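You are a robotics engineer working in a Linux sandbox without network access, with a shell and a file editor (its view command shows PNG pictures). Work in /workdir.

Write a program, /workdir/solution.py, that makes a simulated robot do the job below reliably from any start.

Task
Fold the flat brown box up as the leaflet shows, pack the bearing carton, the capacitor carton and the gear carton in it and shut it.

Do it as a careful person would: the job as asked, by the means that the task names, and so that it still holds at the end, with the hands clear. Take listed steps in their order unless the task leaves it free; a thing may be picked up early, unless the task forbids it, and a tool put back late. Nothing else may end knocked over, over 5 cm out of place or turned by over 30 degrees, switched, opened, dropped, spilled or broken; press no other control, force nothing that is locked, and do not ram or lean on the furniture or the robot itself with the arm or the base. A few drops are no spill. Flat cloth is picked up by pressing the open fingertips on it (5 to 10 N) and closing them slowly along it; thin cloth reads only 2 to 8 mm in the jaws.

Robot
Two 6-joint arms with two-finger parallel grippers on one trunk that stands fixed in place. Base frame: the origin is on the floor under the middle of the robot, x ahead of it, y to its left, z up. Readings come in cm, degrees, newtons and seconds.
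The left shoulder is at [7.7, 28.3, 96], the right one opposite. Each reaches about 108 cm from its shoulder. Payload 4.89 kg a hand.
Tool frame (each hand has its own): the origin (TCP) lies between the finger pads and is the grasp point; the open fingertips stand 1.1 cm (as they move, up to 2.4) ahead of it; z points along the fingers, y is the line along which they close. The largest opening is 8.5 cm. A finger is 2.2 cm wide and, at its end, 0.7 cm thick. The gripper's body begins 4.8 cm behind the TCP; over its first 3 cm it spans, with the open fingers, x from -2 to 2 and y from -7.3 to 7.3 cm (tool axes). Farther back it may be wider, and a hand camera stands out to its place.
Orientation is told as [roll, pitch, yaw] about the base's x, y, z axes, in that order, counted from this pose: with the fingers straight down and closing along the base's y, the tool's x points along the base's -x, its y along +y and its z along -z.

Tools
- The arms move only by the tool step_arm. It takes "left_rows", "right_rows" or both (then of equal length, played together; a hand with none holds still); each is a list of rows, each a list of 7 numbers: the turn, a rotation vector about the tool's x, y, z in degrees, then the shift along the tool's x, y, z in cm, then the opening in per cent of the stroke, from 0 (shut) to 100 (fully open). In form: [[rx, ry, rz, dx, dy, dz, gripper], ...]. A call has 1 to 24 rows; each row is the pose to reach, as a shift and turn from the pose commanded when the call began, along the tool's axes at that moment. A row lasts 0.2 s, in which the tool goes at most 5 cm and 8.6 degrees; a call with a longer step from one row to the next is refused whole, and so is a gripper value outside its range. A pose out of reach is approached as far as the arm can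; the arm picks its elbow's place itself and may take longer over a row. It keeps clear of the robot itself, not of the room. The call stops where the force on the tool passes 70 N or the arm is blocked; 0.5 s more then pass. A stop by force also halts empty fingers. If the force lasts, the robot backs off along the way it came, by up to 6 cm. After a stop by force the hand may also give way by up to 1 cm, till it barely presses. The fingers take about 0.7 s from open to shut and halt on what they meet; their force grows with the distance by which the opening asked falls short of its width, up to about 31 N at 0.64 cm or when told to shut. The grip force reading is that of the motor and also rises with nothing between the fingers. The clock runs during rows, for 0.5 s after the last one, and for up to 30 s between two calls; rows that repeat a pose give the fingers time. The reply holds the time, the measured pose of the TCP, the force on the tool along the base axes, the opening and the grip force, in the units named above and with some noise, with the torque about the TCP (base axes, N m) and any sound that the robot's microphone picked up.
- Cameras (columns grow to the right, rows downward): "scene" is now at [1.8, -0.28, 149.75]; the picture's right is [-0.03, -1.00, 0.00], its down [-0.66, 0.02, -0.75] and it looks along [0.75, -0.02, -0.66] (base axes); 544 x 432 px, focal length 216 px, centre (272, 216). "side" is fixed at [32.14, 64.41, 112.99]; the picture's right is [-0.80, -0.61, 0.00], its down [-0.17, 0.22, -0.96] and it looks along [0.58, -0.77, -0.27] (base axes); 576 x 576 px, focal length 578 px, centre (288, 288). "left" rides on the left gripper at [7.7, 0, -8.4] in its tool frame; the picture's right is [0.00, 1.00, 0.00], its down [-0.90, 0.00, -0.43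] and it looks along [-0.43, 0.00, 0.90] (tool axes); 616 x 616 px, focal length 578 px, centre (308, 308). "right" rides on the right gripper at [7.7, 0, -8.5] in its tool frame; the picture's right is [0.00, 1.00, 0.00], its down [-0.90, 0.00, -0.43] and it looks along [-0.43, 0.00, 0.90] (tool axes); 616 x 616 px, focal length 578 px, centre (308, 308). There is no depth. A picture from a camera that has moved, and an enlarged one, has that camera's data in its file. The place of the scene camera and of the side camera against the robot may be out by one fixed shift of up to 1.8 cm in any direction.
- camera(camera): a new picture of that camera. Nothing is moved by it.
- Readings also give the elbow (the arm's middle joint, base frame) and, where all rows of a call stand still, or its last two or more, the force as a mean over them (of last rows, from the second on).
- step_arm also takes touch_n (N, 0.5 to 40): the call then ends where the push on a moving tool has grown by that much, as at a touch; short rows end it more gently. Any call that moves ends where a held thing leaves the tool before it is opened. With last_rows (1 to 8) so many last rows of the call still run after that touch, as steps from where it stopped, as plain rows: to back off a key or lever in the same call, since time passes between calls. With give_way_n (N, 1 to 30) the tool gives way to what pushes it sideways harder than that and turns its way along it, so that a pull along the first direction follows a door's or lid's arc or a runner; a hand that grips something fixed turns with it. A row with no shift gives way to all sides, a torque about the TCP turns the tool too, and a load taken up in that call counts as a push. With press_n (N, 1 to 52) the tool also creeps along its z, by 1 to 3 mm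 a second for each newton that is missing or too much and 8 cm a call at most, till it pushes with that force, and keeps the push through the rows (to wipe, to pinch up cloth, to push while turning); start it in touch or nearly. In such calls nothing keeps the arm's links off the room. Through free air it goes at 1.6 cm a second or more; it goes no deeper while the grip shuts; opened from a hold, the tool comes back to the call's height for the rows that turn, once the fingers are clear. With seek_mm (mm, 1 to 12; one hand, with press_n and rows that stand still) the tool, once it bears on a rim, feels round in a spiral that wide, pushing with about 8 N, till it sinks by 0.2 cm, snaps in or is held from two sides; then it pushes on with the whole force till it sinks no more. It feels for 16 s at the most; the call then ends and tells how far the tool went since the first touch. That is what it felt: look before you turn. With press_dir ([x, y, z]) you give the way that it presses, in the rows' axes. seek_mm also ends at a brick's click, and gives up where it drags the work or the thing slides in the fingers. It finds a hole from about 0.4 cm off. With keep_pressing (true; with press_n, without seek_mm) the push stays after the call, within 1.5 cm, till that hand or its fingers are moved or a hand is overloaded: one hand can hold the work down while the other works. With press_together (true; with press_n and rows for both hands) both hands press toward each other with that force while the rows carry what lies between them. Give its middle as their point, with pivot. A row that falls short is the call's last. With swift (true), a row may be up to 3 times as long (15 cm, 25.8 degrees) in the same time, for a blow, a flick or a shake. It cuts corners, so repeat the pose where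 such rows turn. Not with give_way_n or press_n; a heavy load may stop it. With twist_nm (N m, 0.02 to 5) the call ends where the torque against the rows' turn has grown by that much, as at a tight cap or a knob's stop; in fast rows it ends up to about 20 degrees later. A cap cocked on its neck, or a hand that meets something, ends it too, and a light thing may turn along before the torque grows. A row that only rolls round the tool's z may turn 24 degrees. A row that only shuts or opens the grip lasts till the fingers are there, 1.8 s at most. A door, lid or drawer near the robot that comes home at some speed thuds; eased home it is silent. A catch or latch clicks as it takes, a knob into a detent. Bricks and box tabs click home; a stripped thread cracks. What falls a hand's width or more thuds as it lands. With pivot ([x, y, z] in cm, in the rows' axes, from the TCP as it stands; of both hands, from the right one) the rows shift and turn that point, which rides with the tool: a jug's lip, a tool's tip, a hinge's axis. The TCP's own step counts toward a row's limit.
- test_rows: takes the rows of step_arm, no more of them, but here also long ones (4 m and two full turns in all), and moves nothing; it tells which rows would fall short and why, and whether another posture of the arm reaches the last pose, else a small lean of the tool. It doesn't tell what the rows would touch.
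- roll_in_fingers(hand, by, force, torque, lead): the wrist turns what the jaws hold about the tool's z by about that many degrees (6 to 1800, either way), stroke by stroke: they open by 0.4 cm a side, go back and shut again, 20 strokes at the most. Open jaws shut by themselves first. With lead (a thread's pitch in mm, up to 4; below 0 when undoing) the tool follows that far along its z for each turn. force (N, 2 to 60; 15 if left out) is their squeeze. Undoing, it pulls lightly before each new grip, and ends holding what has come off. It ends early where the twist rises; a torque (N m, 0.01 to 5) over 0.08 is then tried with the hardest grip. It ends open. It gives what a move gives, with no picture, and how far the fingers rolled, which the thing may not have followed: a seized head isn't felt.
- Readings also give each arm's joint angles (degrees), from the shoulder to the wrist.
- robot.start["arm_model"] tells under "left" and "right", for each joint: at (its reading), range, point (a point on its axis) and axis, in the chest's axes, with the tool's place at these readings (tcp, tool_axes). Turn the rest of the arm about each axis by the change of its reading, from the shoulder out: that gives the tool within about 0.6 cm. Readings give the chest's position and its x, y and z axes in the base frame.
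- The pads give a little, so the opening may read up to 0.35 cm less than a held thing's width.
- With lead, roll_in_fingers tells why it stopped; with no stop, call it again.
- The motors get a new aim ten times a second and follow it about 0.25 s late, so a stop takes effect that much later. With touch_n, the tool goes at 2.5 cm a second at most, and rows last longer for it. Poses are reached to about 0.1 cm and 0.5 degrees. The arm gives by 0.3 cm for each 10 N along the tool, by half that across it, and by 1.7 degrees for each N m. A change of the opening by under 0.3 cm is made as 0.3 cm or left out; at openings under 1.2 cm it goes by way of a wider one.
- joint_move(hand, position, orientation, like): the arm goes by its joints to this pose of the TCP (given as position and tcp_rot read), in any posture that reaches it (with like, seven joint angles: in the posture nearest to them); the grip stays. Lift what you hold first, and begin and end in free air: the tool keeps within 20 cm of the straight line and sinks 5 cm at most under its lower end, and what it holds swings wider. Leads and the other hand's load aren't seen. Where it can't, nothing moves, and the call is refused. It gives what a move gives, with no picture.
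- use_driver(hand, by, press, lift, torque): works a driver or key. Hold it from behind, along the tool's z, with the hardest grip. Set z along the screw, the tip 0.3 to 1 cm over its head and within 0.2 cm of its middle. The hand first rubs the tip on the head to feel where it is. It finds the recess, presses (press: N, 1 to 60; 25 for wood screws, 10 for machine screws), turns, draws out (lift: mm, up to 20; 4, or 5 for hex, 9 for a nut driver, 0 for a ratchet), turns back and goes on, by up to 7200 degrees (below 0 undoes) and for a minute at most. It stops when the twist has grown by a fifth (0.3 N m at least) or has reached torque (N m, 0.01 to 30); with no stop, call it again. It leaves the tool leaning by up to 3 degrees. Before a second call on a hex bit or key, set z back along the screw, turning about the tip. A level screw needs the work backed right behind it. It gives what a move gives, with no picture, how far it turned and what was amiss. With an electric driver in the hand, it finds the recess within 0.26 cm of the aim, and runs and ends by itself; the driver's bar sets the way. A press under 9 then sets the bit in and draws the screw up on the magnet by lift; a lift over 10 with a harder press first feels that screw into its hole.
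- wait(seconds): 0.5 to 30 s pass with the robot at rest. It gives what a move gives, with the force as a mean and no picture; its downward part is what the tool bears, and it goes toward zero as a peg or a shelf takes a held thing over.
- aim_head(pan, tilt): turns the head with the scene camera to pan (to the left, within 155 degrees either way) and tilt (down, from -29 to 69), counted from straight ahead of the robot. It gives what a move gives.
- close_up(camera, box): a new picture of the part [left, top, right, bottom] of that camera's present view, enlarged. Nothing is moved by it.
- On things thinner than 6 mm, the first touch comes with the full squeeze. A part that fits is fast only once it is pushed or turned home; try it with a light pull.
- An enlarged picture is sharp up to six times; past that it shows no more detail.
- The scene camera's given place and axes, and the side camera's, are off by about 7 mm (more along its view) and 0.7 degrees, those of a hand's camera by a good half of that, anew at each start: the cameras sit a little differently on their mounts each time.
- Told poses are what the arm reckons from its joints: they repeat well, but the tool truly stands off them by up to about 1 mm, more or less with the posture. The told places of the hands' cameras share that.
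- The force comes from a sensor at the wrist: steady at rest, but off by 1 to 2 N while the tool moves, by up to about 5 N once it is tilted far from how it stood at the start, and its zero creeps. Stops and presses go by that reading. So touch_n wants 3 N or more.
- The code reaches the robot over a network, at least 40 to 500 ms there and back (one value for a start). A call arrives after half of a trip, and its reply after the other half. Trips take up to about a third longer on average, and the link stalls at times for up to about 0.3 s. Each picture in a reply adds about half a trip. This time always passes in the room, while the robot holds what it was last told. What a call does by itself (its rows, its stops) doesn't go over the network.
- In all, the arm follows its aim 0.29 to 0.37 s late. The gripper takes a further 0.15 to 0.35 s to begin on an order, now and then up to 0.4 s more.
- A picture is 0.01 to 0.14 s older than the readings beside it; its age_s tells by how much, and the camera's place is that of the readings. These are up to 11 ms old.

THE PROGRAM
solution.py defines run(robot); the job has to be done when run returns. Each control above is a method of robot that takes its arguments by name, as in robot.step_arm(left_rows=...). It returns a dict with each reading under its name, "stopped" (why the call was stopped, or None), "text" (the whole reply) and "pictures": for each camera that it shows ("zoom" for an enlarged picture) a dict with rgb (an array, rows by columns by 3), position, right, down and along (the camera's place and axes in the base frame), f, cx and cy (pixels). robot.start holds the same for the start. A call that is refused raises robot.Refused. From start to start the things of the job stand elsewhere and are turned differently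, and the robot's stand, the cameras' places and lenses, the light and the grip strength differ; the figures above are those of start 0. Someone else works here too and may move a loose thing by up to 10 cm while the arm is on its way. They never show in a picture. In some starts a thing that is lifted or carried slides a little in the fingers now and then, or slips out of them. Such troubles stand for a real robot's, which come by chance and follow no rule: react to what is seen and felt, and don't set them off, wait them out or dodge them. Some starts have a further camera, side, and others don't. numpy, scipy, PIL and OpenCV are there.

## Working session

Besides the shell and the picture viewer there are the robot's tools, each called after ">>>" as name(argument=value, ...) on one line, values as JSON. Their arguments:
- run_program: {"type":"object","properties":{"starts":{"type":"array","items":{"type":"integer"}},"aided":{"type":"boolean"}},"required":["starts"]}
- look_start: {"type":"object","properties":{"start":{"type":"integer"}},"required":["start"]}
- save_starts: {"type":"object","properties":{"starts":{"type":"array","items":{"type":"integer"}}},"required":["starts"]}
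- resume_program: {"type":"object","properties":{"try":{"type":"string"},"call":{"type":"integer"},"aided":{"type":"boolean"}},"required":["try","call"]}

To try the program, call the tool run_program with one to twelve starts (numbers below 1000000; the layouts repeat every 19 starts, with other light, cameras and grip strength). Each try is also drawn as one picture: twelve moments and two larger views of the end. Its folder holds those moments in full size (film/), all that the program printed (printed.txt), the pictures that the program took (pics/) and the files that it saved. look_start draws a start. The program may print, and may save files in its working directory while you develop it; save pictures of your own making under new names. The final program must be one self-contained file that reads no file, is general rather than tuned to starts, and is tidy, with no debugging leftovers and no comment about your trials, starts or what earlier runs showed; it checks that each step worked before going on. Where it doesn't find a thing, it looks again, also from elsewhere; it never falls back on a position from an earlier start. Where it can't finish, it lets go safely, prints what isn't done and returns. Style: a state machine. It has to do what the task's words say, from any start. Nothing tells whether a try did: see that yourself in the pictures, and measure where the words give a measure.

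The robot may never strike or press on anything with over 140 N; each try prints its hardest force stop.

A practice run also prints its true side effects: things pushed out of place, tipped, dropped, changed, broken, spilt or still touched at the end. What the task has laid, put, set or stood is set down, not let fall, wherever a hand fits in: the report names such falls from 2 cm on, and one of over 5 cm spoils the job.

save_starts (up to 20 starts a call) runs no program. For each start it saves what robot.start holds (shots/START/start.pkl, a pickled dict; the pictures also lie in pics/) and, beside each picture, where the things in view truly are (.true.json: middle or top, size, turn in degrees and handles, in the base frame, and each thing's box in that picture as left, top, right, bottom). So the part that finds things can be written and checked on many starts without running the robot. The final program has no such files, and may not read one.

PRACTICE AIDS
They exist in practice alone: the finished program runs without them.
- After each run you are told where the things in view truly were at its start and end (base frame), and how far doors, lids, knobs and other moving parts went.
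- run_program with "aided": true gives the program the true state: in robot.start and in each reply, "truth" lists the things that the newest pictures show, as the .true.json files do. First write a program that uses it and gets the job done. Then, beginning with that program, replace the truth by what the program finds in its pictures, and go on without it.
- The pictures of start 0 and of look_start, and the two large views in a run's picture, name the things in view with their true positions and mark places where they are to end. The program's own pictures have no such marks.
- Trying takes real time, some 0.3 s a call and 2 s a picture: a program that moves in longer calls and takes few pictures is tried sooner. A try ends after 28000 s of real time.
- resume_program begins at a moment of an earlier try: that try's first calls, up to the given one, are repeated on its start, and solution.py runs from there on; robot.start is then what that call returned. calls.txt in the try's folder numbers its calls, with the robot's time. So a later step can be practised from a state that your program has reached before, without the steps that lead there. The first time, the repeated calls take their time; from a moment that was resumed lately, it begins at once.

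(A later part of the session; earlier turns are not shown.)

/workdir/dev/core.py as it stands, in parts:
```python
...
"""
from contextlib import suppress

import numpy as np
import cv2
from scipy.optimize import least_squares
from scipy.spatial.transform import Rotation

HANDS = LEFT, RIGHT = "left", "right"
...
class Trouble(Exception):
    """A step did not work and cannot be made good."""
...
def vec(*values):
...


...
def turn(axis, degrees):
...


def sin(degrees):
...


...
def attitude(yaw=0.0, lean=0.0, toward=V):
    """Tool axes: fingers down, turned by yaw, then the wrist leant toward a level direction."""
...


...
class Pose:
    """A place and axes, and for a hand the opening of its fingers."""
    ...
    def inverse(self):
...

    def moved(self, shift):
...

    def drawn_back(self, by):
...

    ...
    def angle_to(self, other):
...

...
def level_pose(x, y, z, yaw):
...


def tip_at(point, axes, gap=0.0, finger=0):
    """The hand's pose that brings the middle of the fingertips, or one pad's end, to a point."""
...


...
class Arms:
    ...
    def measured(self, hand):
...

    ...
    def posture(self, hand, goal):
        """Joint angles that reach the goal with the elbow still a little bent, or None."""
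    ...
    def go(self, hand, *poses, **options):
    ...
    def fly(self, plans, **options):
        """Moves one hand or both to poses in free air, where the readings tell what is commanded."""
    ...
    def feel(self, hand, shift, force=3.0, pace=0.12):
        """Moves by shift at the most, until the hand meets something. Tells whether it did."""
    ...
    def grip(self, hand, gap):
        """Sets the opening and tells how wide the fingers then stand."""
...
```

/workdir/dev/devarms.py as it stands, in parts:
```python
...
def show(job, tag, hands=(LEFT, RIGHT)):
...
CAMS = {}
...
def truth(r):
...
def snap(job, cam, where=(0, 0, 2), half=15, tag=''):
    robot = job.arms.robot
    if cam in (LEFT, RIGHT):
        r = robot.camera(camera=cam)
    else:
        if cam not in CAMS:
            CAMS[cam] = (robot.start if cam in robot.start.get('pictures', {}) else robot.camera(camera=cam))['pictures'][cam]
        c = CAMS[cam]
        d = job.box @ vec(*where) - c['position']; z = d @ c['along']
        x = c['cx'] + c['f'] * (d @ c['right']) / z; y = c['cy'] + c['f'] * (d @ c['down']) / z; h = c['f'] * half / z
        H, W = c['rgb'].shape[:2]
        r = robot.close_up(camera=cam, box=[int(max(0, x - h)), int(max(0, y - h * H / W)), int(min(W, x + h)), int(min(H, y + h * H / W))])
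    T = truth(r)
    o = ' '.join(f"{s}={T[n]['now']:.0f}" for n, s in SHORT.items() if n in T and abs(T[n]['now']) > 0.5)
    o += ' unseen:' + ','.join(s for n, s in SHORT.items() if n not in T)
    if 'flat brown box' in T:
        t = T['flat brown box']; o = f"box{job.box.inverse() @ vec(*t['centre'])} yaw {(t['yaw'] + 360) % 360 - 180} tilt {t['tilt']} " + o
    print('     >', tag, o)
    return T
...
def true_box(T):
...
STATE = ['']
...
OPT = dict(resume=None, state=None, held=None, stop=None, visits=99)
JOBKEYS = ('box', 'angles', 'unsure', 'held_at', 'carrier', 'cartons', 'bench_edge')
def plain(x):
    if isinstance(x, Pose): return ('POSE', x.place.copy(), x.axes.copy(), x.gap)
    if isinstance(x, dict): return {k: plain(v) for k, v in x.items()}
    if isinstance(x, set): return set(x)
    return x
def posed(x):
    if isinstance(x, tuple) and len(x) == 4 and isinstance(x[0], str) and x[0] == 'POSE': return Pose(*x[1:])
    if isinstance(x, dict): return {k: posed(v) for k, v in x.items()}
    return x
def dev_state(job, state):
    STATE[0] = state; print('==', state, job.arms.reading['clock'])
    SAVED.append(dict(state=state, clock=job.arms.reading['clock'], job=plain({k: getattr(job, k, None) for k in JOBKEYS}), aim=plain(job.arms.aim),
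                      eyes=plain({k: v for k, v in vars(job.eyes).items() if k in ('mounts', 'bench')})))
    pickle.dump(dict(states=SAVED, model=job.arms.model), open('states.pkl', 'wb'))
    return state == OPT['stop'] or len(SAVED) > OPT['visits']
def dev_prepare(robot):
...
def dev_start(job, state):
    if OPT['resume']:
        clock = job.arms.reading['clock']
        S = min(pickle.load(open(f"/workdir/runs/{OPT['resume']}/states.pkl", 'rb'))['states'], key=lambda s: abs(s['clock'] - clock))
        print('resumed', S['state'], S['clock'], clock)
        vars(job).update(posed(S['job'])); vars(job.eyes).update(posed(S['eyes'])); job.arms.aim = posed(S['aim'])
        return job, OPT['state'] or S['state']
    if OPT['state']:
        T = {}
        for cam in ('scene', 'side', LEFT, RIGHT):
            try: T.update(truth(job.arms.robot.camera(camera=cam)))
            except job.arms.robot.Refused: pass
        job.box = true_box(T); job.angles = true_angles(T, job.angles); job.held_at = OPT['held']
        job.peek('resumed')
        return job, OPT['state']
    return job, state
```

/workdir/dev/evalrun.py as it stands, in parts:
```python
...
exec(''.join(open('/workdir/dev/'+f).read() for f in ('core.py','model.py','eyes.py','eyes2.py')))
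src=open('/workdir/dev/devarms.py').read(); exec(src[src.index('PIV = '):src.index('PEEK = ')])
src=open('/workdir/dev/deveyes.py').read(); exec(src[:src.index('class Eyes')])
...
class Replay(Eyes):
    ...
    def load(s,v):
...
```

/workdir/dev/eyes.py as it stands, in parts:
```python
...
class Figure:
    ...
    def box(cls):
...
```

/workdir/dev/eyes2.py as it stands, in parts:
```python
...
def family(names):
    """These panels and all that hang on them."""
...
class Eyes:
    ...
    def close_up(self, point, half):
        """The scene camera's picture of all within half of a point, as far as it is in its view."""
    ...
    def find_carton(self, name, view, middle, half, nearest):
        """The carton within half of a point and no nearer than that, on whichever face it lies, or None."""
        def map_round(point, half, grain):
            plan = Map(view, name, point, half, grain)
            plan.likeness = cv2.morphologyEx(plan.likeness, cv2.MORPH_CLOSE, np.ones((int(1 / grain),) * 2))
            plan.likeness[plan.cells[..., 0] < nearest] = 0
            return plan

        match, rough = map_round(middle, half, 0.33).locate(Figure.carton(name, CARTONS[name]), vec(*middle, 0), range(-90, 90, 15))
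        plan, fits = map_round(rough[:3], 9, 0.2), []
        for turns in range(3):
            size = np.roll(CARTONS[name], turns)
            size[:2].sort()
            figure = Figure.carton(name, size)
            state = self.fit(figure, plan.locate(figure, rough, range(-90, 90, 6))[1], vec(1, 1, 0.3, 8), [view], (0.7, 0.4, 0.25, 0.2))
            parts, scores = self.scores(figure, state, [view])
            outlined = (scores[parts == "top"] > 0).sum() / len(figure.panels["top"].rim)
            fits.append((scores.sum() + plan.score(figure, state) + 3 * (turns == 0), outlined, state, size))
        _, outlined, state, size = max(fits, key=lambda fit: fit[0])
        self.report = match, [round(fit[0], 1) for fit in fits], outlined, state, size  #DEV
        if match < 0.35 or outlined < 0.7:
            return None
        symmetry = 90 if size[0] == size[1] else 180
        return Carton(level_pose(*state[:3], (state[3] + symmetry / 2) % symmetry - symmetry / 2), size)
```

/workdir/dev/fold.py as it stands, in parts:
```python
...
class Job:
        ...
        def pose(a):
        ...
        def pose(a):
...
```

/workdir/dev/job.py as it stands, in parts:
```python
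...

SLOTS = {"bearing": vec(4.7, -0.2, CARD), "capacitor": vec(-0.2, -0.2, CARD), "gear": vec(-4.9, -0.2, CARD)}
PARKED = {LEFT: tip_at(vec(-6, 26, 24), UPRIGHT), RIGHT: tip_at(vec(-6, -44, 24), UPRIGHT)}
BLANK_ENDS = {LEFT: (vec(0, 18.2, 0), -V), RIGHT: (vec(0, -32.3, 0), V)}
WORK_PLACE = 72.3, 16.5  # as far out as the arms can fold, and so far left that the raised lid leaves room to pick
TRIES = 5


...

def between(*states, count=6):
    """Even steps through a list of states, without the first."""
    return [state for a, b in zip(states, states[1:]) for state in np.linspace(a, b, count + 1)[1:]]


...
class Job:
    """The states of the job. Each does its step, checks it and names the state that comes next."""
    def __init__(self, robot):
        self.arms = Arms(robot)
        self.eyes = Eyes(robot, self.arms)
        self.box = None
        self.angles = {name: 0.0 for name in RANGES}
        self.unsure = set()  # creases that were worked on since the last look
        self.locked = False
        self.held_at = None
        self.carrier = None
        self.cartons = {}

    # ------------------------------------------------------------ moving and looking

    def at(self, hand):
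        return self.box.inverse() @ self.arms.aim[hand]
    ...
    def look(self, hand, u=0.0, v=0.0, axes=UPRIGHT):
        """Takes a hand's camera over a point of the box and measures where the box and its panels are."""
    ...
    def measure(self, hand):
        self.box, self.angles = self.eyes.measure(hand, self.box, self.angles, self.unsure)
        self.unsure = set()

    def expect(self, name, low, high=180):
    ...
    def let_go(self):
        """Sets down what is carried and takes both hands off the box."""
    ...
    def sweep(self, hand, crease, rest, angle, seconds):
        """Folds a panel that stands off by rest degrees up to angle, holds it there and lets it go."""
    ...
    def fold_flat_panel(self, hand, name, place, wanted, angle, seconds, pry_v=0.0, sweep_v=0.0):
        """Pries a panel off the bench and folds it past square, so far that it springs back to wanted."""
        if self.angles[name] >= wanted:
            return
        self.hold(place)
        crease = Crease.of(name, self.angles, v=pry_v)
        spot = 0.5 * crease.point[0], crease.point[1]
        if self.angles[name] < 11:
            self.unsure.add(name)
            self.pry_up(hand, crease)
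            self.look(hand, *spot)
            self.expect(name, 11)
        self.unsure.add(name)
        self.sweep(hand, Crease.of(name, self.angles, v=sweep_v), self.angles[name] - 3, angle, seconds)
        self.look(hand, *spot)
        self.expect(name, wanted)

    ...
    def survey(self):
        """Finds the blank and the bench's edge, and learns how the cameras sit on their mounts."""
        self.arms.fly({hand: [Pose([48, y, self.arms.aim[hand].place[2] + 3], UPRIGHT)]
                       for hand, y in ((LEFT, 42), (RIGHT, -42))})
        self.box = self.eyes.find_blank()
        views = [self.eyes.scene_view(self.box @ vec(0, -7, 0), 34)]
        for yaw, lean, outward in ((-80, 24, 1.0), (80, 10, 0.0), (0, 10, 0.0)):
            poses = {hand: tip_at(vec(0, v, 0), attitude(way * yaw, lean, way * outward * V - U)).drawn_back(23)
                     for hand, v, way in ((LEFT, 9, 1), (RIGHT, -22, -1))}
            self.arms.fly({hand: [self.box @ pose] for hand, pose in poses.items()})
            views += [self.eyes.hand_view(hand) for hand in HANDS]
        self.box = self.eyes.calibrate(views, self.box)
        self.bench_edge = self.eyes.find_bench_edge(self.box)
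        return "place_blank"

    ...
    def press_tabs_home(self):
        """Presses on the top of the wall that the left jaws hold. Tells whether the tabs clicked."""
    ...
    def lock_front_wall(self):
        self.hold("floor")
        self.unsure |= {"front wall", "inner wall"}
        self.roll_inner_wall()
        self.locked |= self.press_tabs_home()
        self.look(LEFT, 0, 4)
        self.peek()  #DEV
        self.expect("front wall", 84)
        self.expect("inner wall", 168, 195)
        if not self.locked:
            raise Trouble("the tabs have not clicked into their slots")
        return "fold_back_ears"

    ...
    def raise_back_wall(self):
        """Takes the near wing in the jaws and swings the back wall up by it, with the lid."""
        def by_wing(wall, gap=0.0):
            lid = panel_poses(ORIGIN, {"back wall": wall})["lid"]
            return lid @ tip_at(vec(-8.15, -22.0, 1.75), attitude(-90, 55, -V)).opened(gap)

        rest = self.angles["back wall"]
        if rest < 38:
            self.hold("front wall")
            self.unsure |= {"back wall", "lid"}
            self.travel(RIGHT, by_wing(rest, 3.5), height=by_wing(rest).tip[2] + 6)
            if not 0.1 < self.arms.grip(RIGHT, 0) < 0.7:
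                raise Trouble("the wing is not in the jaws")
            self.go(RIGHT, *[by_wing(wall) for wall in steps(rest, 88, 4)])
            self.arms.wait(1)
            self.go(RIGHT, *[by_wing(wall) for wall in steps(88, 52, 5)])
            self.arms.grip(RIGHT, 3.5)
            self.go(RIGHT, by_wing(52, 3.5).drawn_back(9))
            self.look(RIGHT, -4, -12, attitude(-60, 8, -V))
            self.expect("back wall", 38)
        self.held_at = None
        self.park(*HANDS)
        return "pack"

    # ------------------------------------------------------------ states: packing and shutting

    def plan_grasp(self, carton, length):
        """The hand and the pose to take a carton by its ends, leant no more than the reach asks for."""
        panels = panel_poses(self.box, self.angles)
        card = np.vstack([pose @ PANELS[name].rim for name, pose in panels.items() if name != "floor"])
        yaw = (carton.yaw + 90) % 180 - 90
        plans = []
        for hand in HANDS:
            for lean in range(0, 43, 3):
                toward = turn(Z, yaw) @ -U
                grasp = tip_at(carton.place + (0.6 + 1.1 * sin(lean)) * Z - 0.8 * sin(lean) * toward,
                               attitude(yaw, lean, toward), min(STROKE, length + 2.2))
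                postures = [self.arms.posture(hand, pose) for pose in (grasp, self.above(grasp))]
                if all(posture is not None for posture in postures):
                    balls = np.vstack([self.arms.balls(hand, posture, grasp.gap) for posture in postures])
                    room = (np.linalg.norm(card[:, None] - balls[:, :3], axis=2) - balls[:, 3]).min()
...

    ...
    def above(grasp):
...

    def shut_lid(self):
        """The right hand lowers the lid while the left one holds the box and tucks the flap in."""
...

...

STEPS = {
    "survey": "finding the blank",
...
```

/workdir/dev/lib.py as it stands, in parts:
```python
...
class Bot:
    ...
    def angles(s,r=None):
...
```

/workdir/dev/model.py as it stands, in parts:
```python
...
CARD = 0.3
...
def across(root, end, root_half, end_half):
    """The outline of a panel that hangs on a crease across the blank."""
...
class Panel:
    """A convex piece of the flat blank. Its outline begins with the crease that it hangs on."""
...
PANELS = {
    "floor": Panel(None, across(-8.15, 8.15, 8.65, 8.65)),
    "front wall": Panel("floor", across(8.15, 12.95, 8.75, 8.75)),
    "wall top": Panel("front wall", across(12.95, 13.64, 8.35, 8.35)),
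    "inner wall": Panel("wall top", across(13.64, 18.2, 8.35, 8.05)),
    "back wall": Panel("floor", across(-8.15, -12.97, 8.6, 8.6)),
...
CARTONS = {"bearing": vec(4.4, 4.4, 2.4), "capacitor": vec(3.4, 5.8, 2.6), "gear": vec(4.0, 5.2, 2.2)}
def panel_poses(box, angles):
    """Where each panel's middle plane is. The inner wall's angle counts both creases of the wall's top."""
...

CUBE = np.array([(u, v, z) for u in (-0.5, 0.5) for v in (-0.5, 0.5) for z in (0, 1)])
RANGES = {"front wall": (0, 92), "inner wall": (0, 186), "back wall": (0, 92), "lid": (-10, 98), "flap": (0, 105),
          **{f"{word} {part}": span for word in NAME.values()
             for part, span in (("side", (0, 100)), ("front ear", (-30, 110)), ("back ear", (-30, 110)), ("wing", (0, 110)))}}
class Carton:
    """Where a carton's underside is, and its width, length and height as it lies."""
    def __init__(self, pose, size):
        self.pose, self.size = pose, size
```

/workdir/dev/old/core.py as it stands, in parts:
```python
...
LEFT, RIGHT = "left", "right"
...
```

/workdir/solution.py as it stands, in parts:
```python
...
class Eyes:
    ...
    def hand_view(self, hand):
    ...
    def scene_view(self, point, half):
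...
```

View /workdir/start0/pics/000_scene.png

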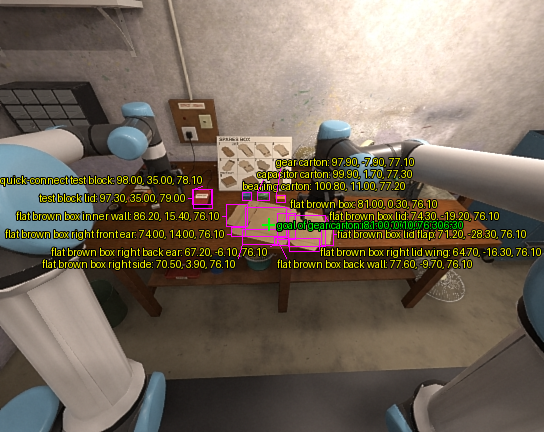

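```bash
cd /workdir; ls runs | tail -20; cat runs/030_start5/printed.txt | cut -c1-260 | head -60; cat dev/plan.py; ls shots/0 shots/0/pics; python3 -c "
import json
for t in json.load(open('/workdir/shots/0/pics/000_scene.true.json')): print(t)
" | cut -c1-420 | head -60
```

```text
012_start4
013_start0
014_start0
015_start0
016_start0
017_start0
018_start0
019_start0
020_start0
021_start0
022_start0
023_start0
024_start0
025_start0
026_start0
027_start0
028_start0
029_start17
029_start5
030_start5
     > resumed box[0.  0.  0.1] yaw -1.0 tilt 0 nS=88 fS=86 nFE=91 fFE=92 nBE=-14 fBE=-9 FW=48 WT=21 IW=27 unseen:FLAP,nW,fW
== lock_front_wall 397.6
roll t=409.8 | l tip[-4.95  6.49  3.69] e[ 0.04 -0.03  0.2 ] F[-0.21  0.6   3.6 ] g3.04 | r tip[ 0.16 -3.14  0.47] e[ 0.1  -0.13  0.  ] F[  2.01 -10.66  25.8 ] g0.0
     >  box[ 0.1 -0.2  0.1] yaw 0.0 tilt 0 nS=87 fS=86 nFE=91 fFE=93 nBE=-14 fBE=-9 FW=90 WT=60 IW=66 unseen:FLAP,nW,fW
   NOTE 411.9 ['stopped in row 4 (left hand): the held thing left the tool; the commanded pose is now the measured one']
roll t=414.0 | l tip[-4.91  7.04  1.83] e[0.08 0.06 0.05] F[ 0.92 -0.98  1.8 ] g2.24 | r tip[ 0.19 -3.06  0.49] e[ 0.13 -0.05  0.02] F[ 1.77 -8.77 26.  ] g0.0
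     >  box[ 0.1 -0.1  0.1] yaw 0.0 tilt 0 nS=88 fS=88 nFE=90 fFE=90 nBE=-14 fBE=-9 FW=88 WT=63 IW=96 unseen:FLAP,nW,fW
roll t=415.8 | l tip[-4.95  7.42  1.9 ] e[ 0.04  0.02 -0.07] F[ 1.96 -3.06 -1.7 ] g1.52 | r tip[ 0.16 -3.    0.5 ] e[0.1  0.01 0.03] F[ 1.43 -6.67 25.4 ] g0.0
     >  box[ 0.1 -0.1  0.1] yaw 0.0 tilt 0 nS=88 fS=88 nFE=90 fFE=90 nBE=-14 fBE=-9 FW=89 WT=62 IW=107 unseen:FLAP,nW,fW
roll t=417.7 | l tip[-4.97  7.74  2.23] e[ 0.04 -0.02 -0.12] F[ 0.55 -2.79 -3.4 ] g0.92 | r tip[ 0.16 -2.91  0.47] e[0.1  0.09 0.  ] F[ 1.27 -3.68 25.7 ] g0.0
     >  box[0.1 0.  0.1] yaw 0.0 tilt 0 nS=88 fS=88 nFE=90 fFE=90 nBE=-14 fBE=-9 FW=90 WT=61 IW=119 unseen:FLAP,nW,fW
rolled t=419.3 | l tip[-4.96  7.75  2.25] e[ 0.05  0.   -0.1 ] F[-0.81 -2.99 -0.85] g0.92 | r tip[ 0.16 -2.9   0.47] e[0.1 0.1 0. ] F[ 1.31 -3.96 25.49] g0.0
     >  box[0.1 0.1 0.1] yaw 0.0 tilt 0 nS=88 fS=88 nFE=90 fFE=90 nBE=-14 fBE=-9 FW=90 WT=60 IW=119 unseen:FLAP,nW,fW
eased t=420.9 | l tip[-4.96  7.77  2.25] e[ 0.05  0.01 -0.1 ] F[ 0.75 -3.33 -0.81] g0.92 | r tip[ 0.16 -2.89  0.47] e[0.1  0.11 0.  ] F[ 1.22 -3.6  25.58] g0.0
     >  box[0.1 0.1 0.1] yaw 0.0 tilt 0 nS=88 fS=88 nFE=90 fFE=90 nBE=-14 fBE=-9 FW=90 WT=60 IW=119 unseen:FLAP,nW,fW
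clock: 420.9
left_position: [50.4, 22.96, 80.58]
left_tcp_rot: [0.1, 0.2, -0.5]
left_wrist_force: [0.7, -3.8, -0.5]
left_mean force: [0.69, -3.34, -0.81]
left_moment: [-0.07, 0.16, 0.06]
left_finger_gap: 0.92
left_grip_force: 8.9
left_joint angles: [7.1, 18.2, 0.0, 125.4, 143.4, 90.1, 6.6]
left_elbow: [19.09, 39.71, 136.4]
right_position: [55.27, 10.85, 78.37]
right_tcp_rot: [35.5, -0.5, -0.7]
right_wrist_force: [1.3, -2.9, 25.3]
right_mean force: [1.15, -3.62, 25.58]
right_still pressing with: 26
right_moment: [0.14, 0.03, -0.01]
right_finger_gap: 0.0
right_grip_force: 20.2
right_joint angles: [26.0, 43.1, 0.0, 101.9, 163.1, 58.9, 31.7]
right_elbow: [31.8, -28.6, 127.01]
left joints allow a turn about the tool's z of: [180.0, -160.0]
chest position: [-0.04, -0.02, 96.01]
chest axes: [[1.0, 0.0, 0.0004], [0.0, 1.0, 0.0002], [-0.0004, -0.0002, 1.0]]
head pan, tilt: [-4.9, 48.9]
pressed t=434.8 | l tip[-4.94  7.95  2.23] e[ 0.07  0.18 -0.12] F[ 1.36  1.68 -1.13] g0.96 | r tip[5.57 8.01 5.52] e[ 0.06 -0.2  -0.27] F[-1.48 -5.53 17.46] g0.0
     >  box[0.1 0.2 0.3] yaw 0.0 tilt 1 nS=88 fS=88 nFE=90 fFE=90 nBE=-14 fBE=-9 FW=90 WT=63 IW=117 BW=-1 unseen:LID,FLAP,nW,fW
   NOTE 437.2 ['heard: click, click']
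pressed t=437.2 | l tip[-4.94  7.94  2.23] e[ 0.07  0.18 -0.12] F[ 2.15  2.6  -1.13] g0.99 | r tip[5.62 7.92 5.24] e[ 0.11 -0.3  -0.56] F[-3.36 -8.43 27.21] g0.0
     >  box[0.1 0.2 0.3] yaw 0.0 tilt 1 nS=89 fS=89 nFE=90 fFE=90 nBE=-14 fBE=-9 FW=90 WT=80 IW=100 BW=-1 unseen:LID,FLAP,nW,fW
     look [55.3 15.2 76. ] -0.5 {'front wall': 90, 'inner wall': 179, 'far side': 89} unseen []
     >  box[0.  0.  0.1] yaw 0.0 tilt 0 nS=89 fS=89 fFE=90 nBE=-14 fBE=-9 FW=90 WT=79 IW=100 unseen:nFE,FLAP,nW
== fold_back_ears 444.2
import pickle, json, glob, numpy as np
exec(open('core.py').read()); exec(open('model.py').read())
def chain(S,hand,angles):
    m=S['arm_model'][hand]; pose=Pose(S['chest position'],np.array(S['chest axes']).T); J=[]
    for at,p,ax,q in zip(m['at'],np.array(m['point']),np.array(m['axis']),angles):
        J.append(pose@p)
        if ax.any():
            sp=turn(ax,q-at); pose=pose@Pose(p-sp@p,sp)
    return J,pose@Pose(m['tcp'],np.array(m['tool_axes']).T)
def ik(S,hand,goal):
    q0=np.array(S[hand+'_joint angles']); R=np.array(S['arm_model'][hand]['range']); R[2]=(-1,1); R[3,0]=13
    def err(q):
        t=chain(S,hand,q)[1]; return np.r_[t.place-goal.place,20*(t.axes-goal.axes).ravel()]
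    f=least_squares(err,q0,bounds=R.T,xtol=1e-3,ftol=1e-2)
    return f.x if np.linalg.norm(f.fun)<0.1 else None
def balls(S,hand,q,gap):
    J,t=chain(S,hand,q); W=t@vec(0,0,-24.2)
    B=[(t@vec(0,s*(gap/2+w),z),r) for s in(-1,1) for w,z,r in((0.3,1.2,1.2),(0.5,-0.8,1.3),(1.3,-3,2.0))]
    B+=[(t@vec(0,s*5,-6.3),2.3) for s in(-1,1)]+[(t@vec(0,0,z),4.3) for z in(-8,-12,-16,-20,-24,-27)]+[(t@vec(8.2,0,-9.5),2.2)]
    for a,b in((W,W+1.3*(J[5]-W)),(J[5],J[4]+0.2*(J[4]-J[5])),(J[4],J[3])):
        B+=[(a+s*(b-a),4.3) for s in np.linspace(0,1,int(np.linalg.norm(b-a)/3)+2)]
    return np.array([b[0] for b in B]),np.array([b[1] for b in B])
ang={n:90 for n in PANELS if n not in('floor','near tab','far tab')}; ang.update({'back wall':52,'lid':2,'flap':57})
edges={0:63,1:58,2:63,3:58,4:48,5:43,6:53,7:53,8:53,9:48,10:58,11:48,12:53,13:63,14:58,15:63,16:58,17:63,18:48}
YB=(6,10,13,16,19)
for s in range(19):
    S=pickle.load(open(f'../shots/{s}/start.pkl','rb')); T={}
    for f in glob.glob(f'../shots/{s}/pics/*.true.json'):
        j=json.load(open(f))
        for t in (j if isinstance(j,list) else j.get('things',j.get('truth'))): T[t['name']]=t
    if s==0: print(chain(S,LEFT,S['left_joint angles'])[1].place,S['left_position'])
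    pts={y:np.vstack([p@PANELS[n].rim for n,p in panel_poses(Pose([min(edges[s]+11,72.5),y,76],np.eye(3)),ang).items()]) for y in YB}
    o=f"{s:2d}"
    for n in ('bearing carton','capacitor carton','gear carton'):
        c=np.array(T[n]['centre']); y=T[n]['yaw']+90; best={yb:(-99,'') for yb in YB}
        for h in (LEFT,RIGHT):
            if (h==LEFT and c[1]<-13) or (h==RIGHT and c[1]>9): continue
            for t in range(0,37,6):
                d=turn(Z,y)@-U
                q=ik(S,h,tip_at(vec(c[0],c[1],77.2)-0.5*d,attitude(y,t,d),7))
                if q is None: continue
                C,r=balls(S,h,q,7)
                for yb in YB:
                    cl=(np.linalg.norm(pts[yb][:,None]-C,axis=2)-r).min()
                    best[yb]=max(best[yb],(round(cl,1),f'{h[0]}{t}'))
                break
        o+=' |'+''.join(f' {v[0]:4.1f}{v[1]:3s}' for v in best.values())
    print(o)
shots/0:
pics
start.pkl

shots/0/pics:
000_left.json
000_left.png
000_left.true.json
000_right.json
000_right.png
000_right.true.json
000_scene.json
000_scene.png
000_scene.true.json
000_side.json
000_side.png
000_side.true.json
time_s
things
```

```bash
cd /workdir/dev; cp job.py old/job_030.py; cp deveyes.py old/deveyes_030.py; python3 - <<'E'
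s=open('job.py').read()
def rep(a,b,n=1):
    global s
    assert s.count(a)>=1,(a,s.count(a))
    if n==1: assert s.count(a)==1,(a,s.count(a))
    s=s.replace(a,b)
rep('''SLOTS = {"bearing": vec(4.7, -0.2, CARD), "capacitor": vec(-0.2, -0.2, CARD), "gear": vec(-4.9, -0.2, CARD)}
''','''SLOTS = {"bearing": vec(-4.9, -0.2, CARD), "capacitor": vec(0.2, -0.2, CARD), "gear": vec(5.1, -0.2, CARD)}
POSTS = (22, -15), (0, 0), (20, 10), (20, -38), (2, -26), (2, 22)  # where to look for a carton, in this order
''')
rep('''TRIES = 5
''','''OTHER = {LEFT: RIGHT, RIGHT: LEFT}
TRIES = 6
''')
rep('''        self.unsure = set()  # creases that were worked on since the last look
        self.locked = False
        self.held_at = None
        self.carrier = None
        self.cartons = {}
''','''        self.unsure = set()  # creases that were worked on since the last look
        self.last_worked = set()
        self.bench_edge = None
        self.locked = False
        self.held_at = None
        self.cartons = {}
        self.waiting = list(CARTONS)
        self.carrier = self.carton_in_hand = None
''')
rep('''        self.box, self.angles = self.eyes.measure(hand, self.box, self.angles, self.unsure)
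        self.unsure = set()
''','''        self.box, self.angles = self.eyes.measure(hand, self.box, self.angles, self.unsure)
        self.last_worked, self.unsure = self.unsure or self.last_worked, set()
''')
rep('''        self.unsure.add(name)
        self.sweep(''','''        self.unsure |= family({name})
        self.sweep(''')
rep('''        views = [self.eyes.scene_view(self.box @ vec(0, -7, 0), 34)]
''','''        views = [self.eyes.close_up(self.box @ vec(0, -7, 0), 34)]
''')
rep('''self.eyes.hand_view(hand) for hand in HANDS]''','''self.eyes.view(hand) for hand in HANDS]''')
rep('''        self.locked |= self.press_tabs_home()
''','''        self.locked |= self.press_tabs_home()
        self.angles.update({"front wall": 90, "inner wall": 180})
''')
rep('''        return "pack"

''','''        return "find_carton"

''')
a=s.index('    def plan_grasp(self'); b=s.index('    def shut_lid(self')
s=s[:a]+'''    def room(self, hand, way, name):
        """How near the arm comes to the box and the other cartons at poses in the base frame; less than any if out of reach."""
        things = [pose @ PANELS[part].rim for part, pose in panel_poses(self.box, self.angles).items() if part != "floor"]
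        things = np.vstack(things + [carton.rim() for other, carton in self.cartons.items() if other != name])
        postures = [self.arms.posture(hand, pose) for pose in way]
        if any(posture is None for posture in postures):
            return -np.inf
        balls = np.vstack([self.arms.balls(hand, posture, way[0].gap) for posture in postures])
        return (np.linalg.norm(things[:, None] - balls[:, :3], axis=2) - balls[:, 3]).min()

    def plan_grasp(self, name):
        """The hand and its pose to take a carton, if it can be by its ends, and leant no more than the reach asks for."""
        carton, plans = self.cartons[name], []
        for hand, crosswise in product(HANDS, (0, 1)):
            yaw = (carton.pose.yaw + 90 * crosswise + 90) % 180 - 90
            toward = turn(Z, yaw) @ -U
            for lean in range(0, 43, 3):
                grasp = tip_at(carton.pose.place + (0.6 + 1.1 * sin(lean)) * Z - 0.8 * sin(lean) * toward,
                               attitude(yaw, lean, toward), carton.size[1 - crosswise] + 2.2)
                if (room := self.room(hand, [grasp, above(grasp)], name)) > -np.inf:
                    cost = lean + abs(yaw) / 4 + 12 * (hand == RIGHT) + 40 * crosswise * np.ptp(carton.size[:2]) - 25 * min(room, 1.2)
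                    plans.append((cost, hand, grasp))
                    print('   plan', hand, crosswise, round(yaw), lean, round(room, 1), round(cost))  #DEV
                    break
        if not plans:
            raise Trouble(f"the {name} carton is out of reach")
        return min(plans, key=lambda plan: plan[0])[1:]

    def plan_carry(self, hand, name, down):
        """The lowest way round the raised lid and over the far side, to above the pose down; in the box frame."""
        ways = []
        for height in (7.5, 11, 15, 19, 23):
            lifted = above(self.at(hand), height)
            gate, over = down.moved(vec(13, -1, height) - SLOTS[name]), down.moved(min(height, 11) * Z)
            way = [lifted, *lifted.toward(gate, 6), *gate.toward(over, 2), down.moved(5.5 * Z)]
            ways.append((min(1.0, self.room(hand, [self.box @ pose for pose in way[:-2]], name)) - 0.01 * height, way))
        print('   carry', [round(w[0], 2) for w in ways])  #DEV
        return max(ways, key=lambda way: way[0])[1]

    def spot(self, name, view, middle, half):
        """Notes where a view shows a carton. Tells whether it does."""
        carton = self.eyes.find_carton(name, view, middle, half, self.bench_edge)
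        if carton:
            self.cartons[name] = carton
        return carton is not None

    def in_slot(self, name):
        corners = self.box.inverse() @ self.cartons[name].rim()
        return bool(np.abs(corners[:, 0]).max() < 7.9 and np.abs(corners[:, 1] + 0.5).max() < 6.9 and corners[:, 2].max() < 4.8
                    and abs(corners[:, 0].mean() - SLOTS[name][0]) < 1.1)

    def find_carton(self):
        """Looks for the next carton behind the box, then in it and all round it."""
        name = self.waiting[0]
        for u, v in POSTS:
            point = self.box @ vec(u, v, 0)
            hand = LEFT if point[1] > -5 else RIGHT
            post = tip_at(vec(u, v, 0), attitude(0, np.clip(point[0] - 68, 0, 30), -U)).drawn_back(30)
            self.arms.fly({hand: self.way(hand, post, 24), OTHER[hand]: self.way(OTHER[hand], PARKED[OTHER[hand]], 24)})
            view = self.eyes.view(hand)
            if [self.spot(other, view, point, 25) for other in self.waiting][0]:
                return "check_carton" if self.in_slot(name) else "pick_carton"
        raise Trouble(f"the {name} carton is nowhere to be seen")

    def pick_carton(self):
        """Takes the carton, after a last look from close by."""
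        name = self.waiting[0]
        hand, grasp = self.plan_grasp(name)
        self.arms.fly({OTHER[hand]: self.way(OTHER[hand], PARKED[OTHER[hand]], 24)})
        self.arms.fly({hand: self.way(hand, self.box.inverse() @ above(grasp), 22)})
        self.arms.go(hand, above(grasp), pace=0.5, touch_n=8)
        was = self.cartons[name]
        if not self.spot(name, self.eyes.view(hand), was.pose.place, 12) or not self.cartons[name].lies_like(was):
            raise Trouble(f"the {name} carton has been moved")
        carton = self.cartons[name]
        grasp = carton.pose @ (was.pose.inverse() @ grasp)
        self.arms.fly({hand: [above(grasp), above(grasp, 4.0)]}, pace=2.0)
        self.arms.go(hand, grasp, pace=0.5, touch_n=5)
        width = grasp.gap - 2.2
        gap = self.arms.grip(hand, width - 1.2)
        show(self, 'gripped', [hand]); snap(self, hand)  #DEV
        if abs(gap - width + 0.1) > 0.5:
            raise Trouble(f"the {name} carton is not in the jaws")
        self.carrier, self.carton_in_hand = hand, self.arms.aim[hand].inverse() @ carton.pose
        return "put_carton_in"

    def put_carton_in(self):
        name, hand, held = self.waiting[0], self.carrier, self.at(self.carrier)
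        axes = attitude(0, min(22, np.degrees(np.arccos(min(1, -held.axes[2, 2])))), -U)
        down = Pose(SLOTS[name] - axes @ self.carton_in_hand.place, axes, held.gap)
        self.go(hand, *self.plan_carry(hand, name, down), pace=2.0, swing=5.0)
        show(self, 'over', [hand]); snap(self, hand); self.peek()  #DEV
        if not self.feel(hand, -6.3 * Z, force=4, pace=0.3) or self.at(hand).place[2] > down.place[2] + 1.9:
            raise Trouble(f"the {name} carton does not come down on the box's floor")
        show(self, 'down', [hand]); self.peek()  #DEV
        self.arms.grip(hand, self.arms.measured(hand).gap + 1.0)
        self.carrier = None
        self.go(hand, self.at(hand).drawn_back(3), self.at(hand).drawn_back(3).moved(9 * Z), pace=1.5)
        return "check_carton"

    def check_carton(self):
        """Looks into the box, where all that was packed so far has to lie in its place."""
        self.arms.fly({RIGHT: self.way(RIGHT, PARKED[RIGHT], 24)})
        self.look(LEFT, -1, 0, attitude(0, 4, V))
        view = self.eyes.view(LEFT)
        packed = [name for name in CARTONS if name not in self.waiting[1:]]
        amiss = [name for name in packed if not (self.spot(name, view, self.box @ SLOTS[name], 10) and self.in_slot(name))]
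        self.waiting = amiss + self.waiting[1:]
        if amiss:
            raise Trouble(f"the {amiss[0]} carton does not lie in its place")
        return "find_carton" if self.waiting else "shut_lid"

'''+s[b:]
rep('''def between(*states''','''def above(grasp, height=10.0):
    """The pose from which a grasp is approached: half way back along the fingers, the rest straight up."""
    drawn = grasp.drawn_back(min(5.0, height / 2))
    return drawn.moved((grasp.place[2] + height - drawn.place[2]) * Z)


def between(*states''')
a=s.index('STEPS = {')
s=s[:a]+'''    def recover(self, state):
        """Lets go after a trouble and looks at the box anew. Names the state to go on with."""
        self.let_go()
        if state in ("survey", "place_blank"):
            return "survey"
        self.unsure |= self.last_worked | {"back wall"}
        self.look(LEFT)
        return "find_carton" if state.endswith(("carton", "carton_in")) else state


STEPS = {
    "survey": "finding the blank",
    "place_blank": "laying the blank ready",
    "fold_sides": "folding up the sides",
    "fold_front_ears": "turning in the front ears",
    "raise_front_wall": "raising the front wall",
    "lock_front_wall": "locking the front wall",
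    "fold_back_ears": "turning in the back ears",
    "fold_lid_edges": "folding the lid's flap and wings",
    "raise_back_wall": "raising the back wall",
    "find_carton": "finding the cartons",
    "pick_carton": "picking the cartons",
    "put_carton_in": "putting the cartons in",
    "check_carton": "checking the cartons",
    "shut_lid": "shutting the lid",
    "withdraw": "taking the hands away",
}


def run(robot):
    dev_prepare(robot)  #DEV
    job, state, troubled, failures = Job(robot), "survey", False, Counter()
    job, state = dev_start(job, state)  #DEV
    while state and failures[state] < TRIES:
        try:
            if dev_state(job, state, troubled): return  #DEV
            state, troubled = job.recover(state) if troubled else getattr(job, state)(), False
        except (Trouble, robot.Refused) as trouble:
            print(f"Trouble with {STEPS[state]}: {trouble}.")
            failures[state] += 1
            troubled = True
    if state:
        with suppress(Trouble, robot.Refused):
            job.let_go()
        print("Not done:", ", ".join(list(STEPS.values())[list(STEPS).index(state):]) + ".")
    else:
        print("The box is folded, packed and shut.")
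'''
s=s.replace('''        return None


    def recover''','''        return None

    def recover''')
open('job.py','w').write(s)

s=open('core.py').read()
rep('from contextlib import suppress\n','from collections import Counter\nfrom contextlib import suppress\nfrom itertools import product\n')
rep('from scipy.optimize import least_squares\n','')
open('core.py','w').write(s)

s=open('model.py').read()
rep('''CUBE = np.array([(u, v, z) for u in (-0.5, 0.5) for v in (-0.5, 0.5) for z in (0, 1)])
''','')
rep('''        self.pose, self.size = pose, size
''','''        self.pose, self.size = pose, size

    def rim(self):
        """Points round the edge of its top."""
        width, length, height = self.size
        return self.pose @ (Panel(None, across(-length / 2, length / 2, width / 2, width / 2)).rim + height * Z)

    def lies_like(self, other):
        return bool((self.size == other.size).all() and np.linalg.norm(self.pose.place - other.pose.place) < 2
                    and self.pose.angle_to(other.pose) < 15)
''')
open('model.py','w').write(s)
E
grep -n "least_squares\|CUBE" core.py model.py eyes.py eyes2.py job.py
cat > deveyes.py <<'E'

import pickle, time
TN = {'front wall': 'front wall', 'back wall': 'back wall', 'lid': 'lid', 'flap': 'lid flap'}
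for _w, _t in (('near', 'right'), ('far', 'left')):
    TN.update({f'{_w} side': f'{_t} side', f'{_w} front ear': f'{_t} front ear', f'{_w} back ear': f'{_t} back ear', f'{_w} wing': f'{_t} lid wing'})
def true_angles(T, angles):
    a = dict(angles)
    a.update({n: T[t]['now'] for n, t in TN.items() if t in T})
    if 'inner wall' in T and 'wall top' in T: a['inner wall'] = T['inner wall']['now'] + T['wall top']['now']
    return a
def true_carton(T, name):
    t = T[name + ' carton']; c = t['centre']
    return level_pose(c[0], c[1], t['foot_top_z'][0], (t['yaw'] + 180) % 180 - 90)
SH = {n: ''.join(w[0] for w in n.split()) for n in RANGES}; SH.update({'far wing': 'fwg', 'near wing': 'nwg', 'flap': 'flap', 'lid': 'lid'})
def box_error(b, T):
    if 'flat brown box' not in T: return ''
    t = true_box(T); return f"err{b.place - t.place} {b.yaw - t.yaw:.2f}"
RealEyes = Eyes
class Tap:
    def __init__(self, robot): self.robot, self.last = robot, {}
    def __getattr__(self, name):
        def call(**k):
            self.last = getattr(self.robot, name)(**k); return self.last
        return call
class Eyes(RealEyes):
    def __init__(self, robot, arms):
        RealEyes.__init__(self, Tap(robot), arms); self.log, self.taken = [], []
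    def _view(self, camera, picture):
        v = RealEyes._view(self, camera, picture)
        v.rec = dict(name=camera, cam={k: x for k, x in picture.items() if k != 'rgb'}, reading={k: x for k, x in self.arms.reading.items() if k not in ('pictures', 'text', 'truth')}, T=truth(self.robot.last))
        self.taken.append(v.rec); return v
    def save(self, kind, views, **data):
        self.log.append(dict(kind=kind, state=STATE[0], views=list(views), mounts=dict(self.mounts), tints={k: v.copy() for k, v in self.tints.items()}, **data))
        pickle.dump(dict(log=self.log, model=self.arms.model), open('looks.pkl', 'wb'))
        T = {}
        for v in views: T.update(v['T'])
        return T
    def find_blank(self):
        self.taken = []
        try: b = RealEyes.find_blank(self)
        finally: T = self.save('find', self.taken[2:])
        print('     found', b.place, round(b.yaw, 1), box_error(b, T)); return b
    def calibrate(self, views, box):
        T = self.save('calibrate', [v.rec for v in views]); b = RealEyes.calibrate(self, views, box)
        print('     calib', b.place, round(b.yaw, 1), box_error(b, T)); return b
    def measure(self, hand, box, angles, unsure):
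        self.taken = []; t = time.process_time()
        try: b, a = RealEyes.measure(self, hand, box, angles, unsure)
        finally: T = self.save('measure', self.taken, box=(box.place, box.axes), angles=dict(angles), unsure=set(unsure))
        ta = true_angles(T, {n: np.nan for n in RANGES}); q = self.report
        print(f'     look#{len(self.log) - 1}', b.place, round(b.yaw, 1), box_error(b, T), f'q{q[0]:.2f} {q[1]:.2f}',
              ' '.join(f"{SH[n]}={a[n]:.0f}" + (f"/{ta[n]:.0f}" if np.isfinite(ta[n]) else '') for n in RANGES if n in unsure or abs(a[n] - ta[n]) > 4 or abs(a[n] - angles[n]) > 6), q[2] or '', f'{time.process_time() - t:.1f}s')
        return b, a
    def find_carton(self, name, view, middle, half, nearest):
        T = self.save('carton', [view.rec], name=name, middle=middle, half=half, nearest=nearest)
        c = RealEyes.find_carton(self, name, view, middle, half, nearest); r = self.report
        o = f'     carton#{len(self.log) - 1} {name} m{r[0]:.2f} q{r[2]:.2f} ' + ('NONE' if c is None else f'{c.pose.place} {c.pose.yaw:.0f} {c.size}')
        if name + ' carton' in T:
            t = true_carton(T, name); o += f" true{t.place} {t.yaw:.0f} tilt {T[name + ' carton'].get('tilt')}"
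        print(o); return c
E
python3 - <<'E'
s=open('/workdir/dev/devarms.py').read()
s=s.replace("JOBKEYS = ('box', 'angles', 'unsure', 'held_at', 'carrier', 'cartons', 'bench_edge')","JOBKEYS = ('box', 'angles', 'unsure', 'last_worked', 'locked', 'held_at', 'carrier', 'carton_in_hand', 'cartons', 'waiting', 'bench_edge')")
s=s.replace("""    if isinstance(x, dict): return {k: plain""","""    if isinstance(x, Carton): return ('CARTON', plain(x.pose), x.size)
    if isinstance(x, (list, np.ndarray)): return x.copy()
    if isinstance(x, dict): return {k: plain""")
s=s.replace("""    if isinstance(x, dict): return {k: posed""","""    if isinstance(x, tuple) and len(x) == 3 and isinstance(x[0], str) and x[0] == 'CARTON': return Carton(posed(x[1]), x[2])
    if isinstance(x, dict): return {k: posed""")
s=s.replace("""def dev_state(job, state):
    STATE[0] = state; print('==', state, job.arms.reading['clock'])""","""def dev_state(job, state, troubled):
    STATE[0] = state; print('==', 'recover' if troubled else state, job.arms.reading['clock'])""")
s=s.replace("if k in ('mounts', 'bench')","if k in ('mounts', 'tints')")
s=s.replace("""job.arms.aim = posed(S['aim'])
""","""job.arms.aim = posed(S['aim'])
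        job.eyes.overview = job.eyes.view('scene')
""")
s=s.replace("""    print('     >', tag, o)""","""    if T: print('     >', tag, o, *[f"{n[:4]}{job.box.inverse() @ vec(*T[n]['centre'])} {(T[n]['yaw'] + 180) % 180 - 90:.0f} t{T[n].get('tilt')}" for n in T if n.endswith(' carton') and STATE[0].endswith(('carton', 'carton_in', 'lid'))])""")
s=s.replace("""        if cam not in CAMS:
""","""        if cam == 'scene': CAMS[cam] = dict(job.eyes.overview.rec['cam'], rgb=job.eyes.overview.colour)
        if cam not in CAMS:
""")
open('/workdir/dev/devarms.py','w').write(s)
E
echo "PEEK[0]='scene'" > opt.py; cat > mk.sh <<'E'
#!/bin/bash
cd /workdir/dev; cat core.py model.py eyes.py eyes2.py job.py deveyes.py devarms.py opt.py > /workdir/solution.py; python3 -m py_compile /workdir/solution.py
E
./mk.sh; python3 -m pyflakes /workdir/solution.py 2>&1 | head; sed -n '/def find_carton(self):/,/def pick/p' job.py | head -5; python3 -c "
import json
for t in json.load(open('/workdir/shots/0/pics/000_scene.true.json'))['things']: print(t)
" | cut -c1-330 | grep -v "brown box "
```

```text
python3.13: No module named pyflakes
    def find_carton(self):
        """Looks for the next carton behind the box, then in it and all round it."""
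        name = self.waiting[0]
        for u, v in POSTS:
            point = self.box @ vec(u, v, 0)
{'name': 'flat brown box', 'centre': [81.0, 0.3, 76.1], 'size': [17.3, 16.3, 0.3], 'yaw': 161.0, 'tilt': 0, 'foot_top_z': [76.0, 76.3], 'box': [245, 207, 286, 236]}
{'name': 'bearing carton', 'centre': [100.8, 11.0, 77.2], 'size': [4.4, 4.4, 2.4], 'yaw': -95.0, 'tilt': 0, 'foot_top_z': [76.0, 78.4], 'box': [242, 192, 251, 200]}
{'name': 'capacitor carton', 'centre': [99.9, 1.7, 77.3], 'size': [5.8, 3.4, 2.6], 'yaw': -103.0, 'tilt': 0, 'foot_top_z': [76.0, 78.6], 'box': [257, 192, 269, 200]}
{'name': 'gear carton', 'centre': [97.9, -7.9, 77.1], 'size': [5.2, 4.0, 2.2], 'yaw': -91.0, 'tilt': 0, 'foot_top_z': [76.0, 78.2], 'box': [276, 195, 285, 202]}
{'name': 'test block lid', 'centre': [97.3, 35.0, 79.0], 'handles': [[91.4, 35.0, 79.5]], 'moves': 'turns', 'axis': [0.0, 1.0, 0.0], 'pivot': [103.2, 35.0, 79.7], 'now': -0.0, 'shut_open': [0.0, 100.0], 'box': [192, 189, 211, 204]}
{'name': 'quick-connect test block', 'centre': [98.0, 35.0, 78.1], 'size': [8.0, 12.0, 4.2], 'yaw': -90.0, 'tilt': 0, 'foot_top_z': [76.0, 80.1], 'box': [193, 189, 212, 208]}
```

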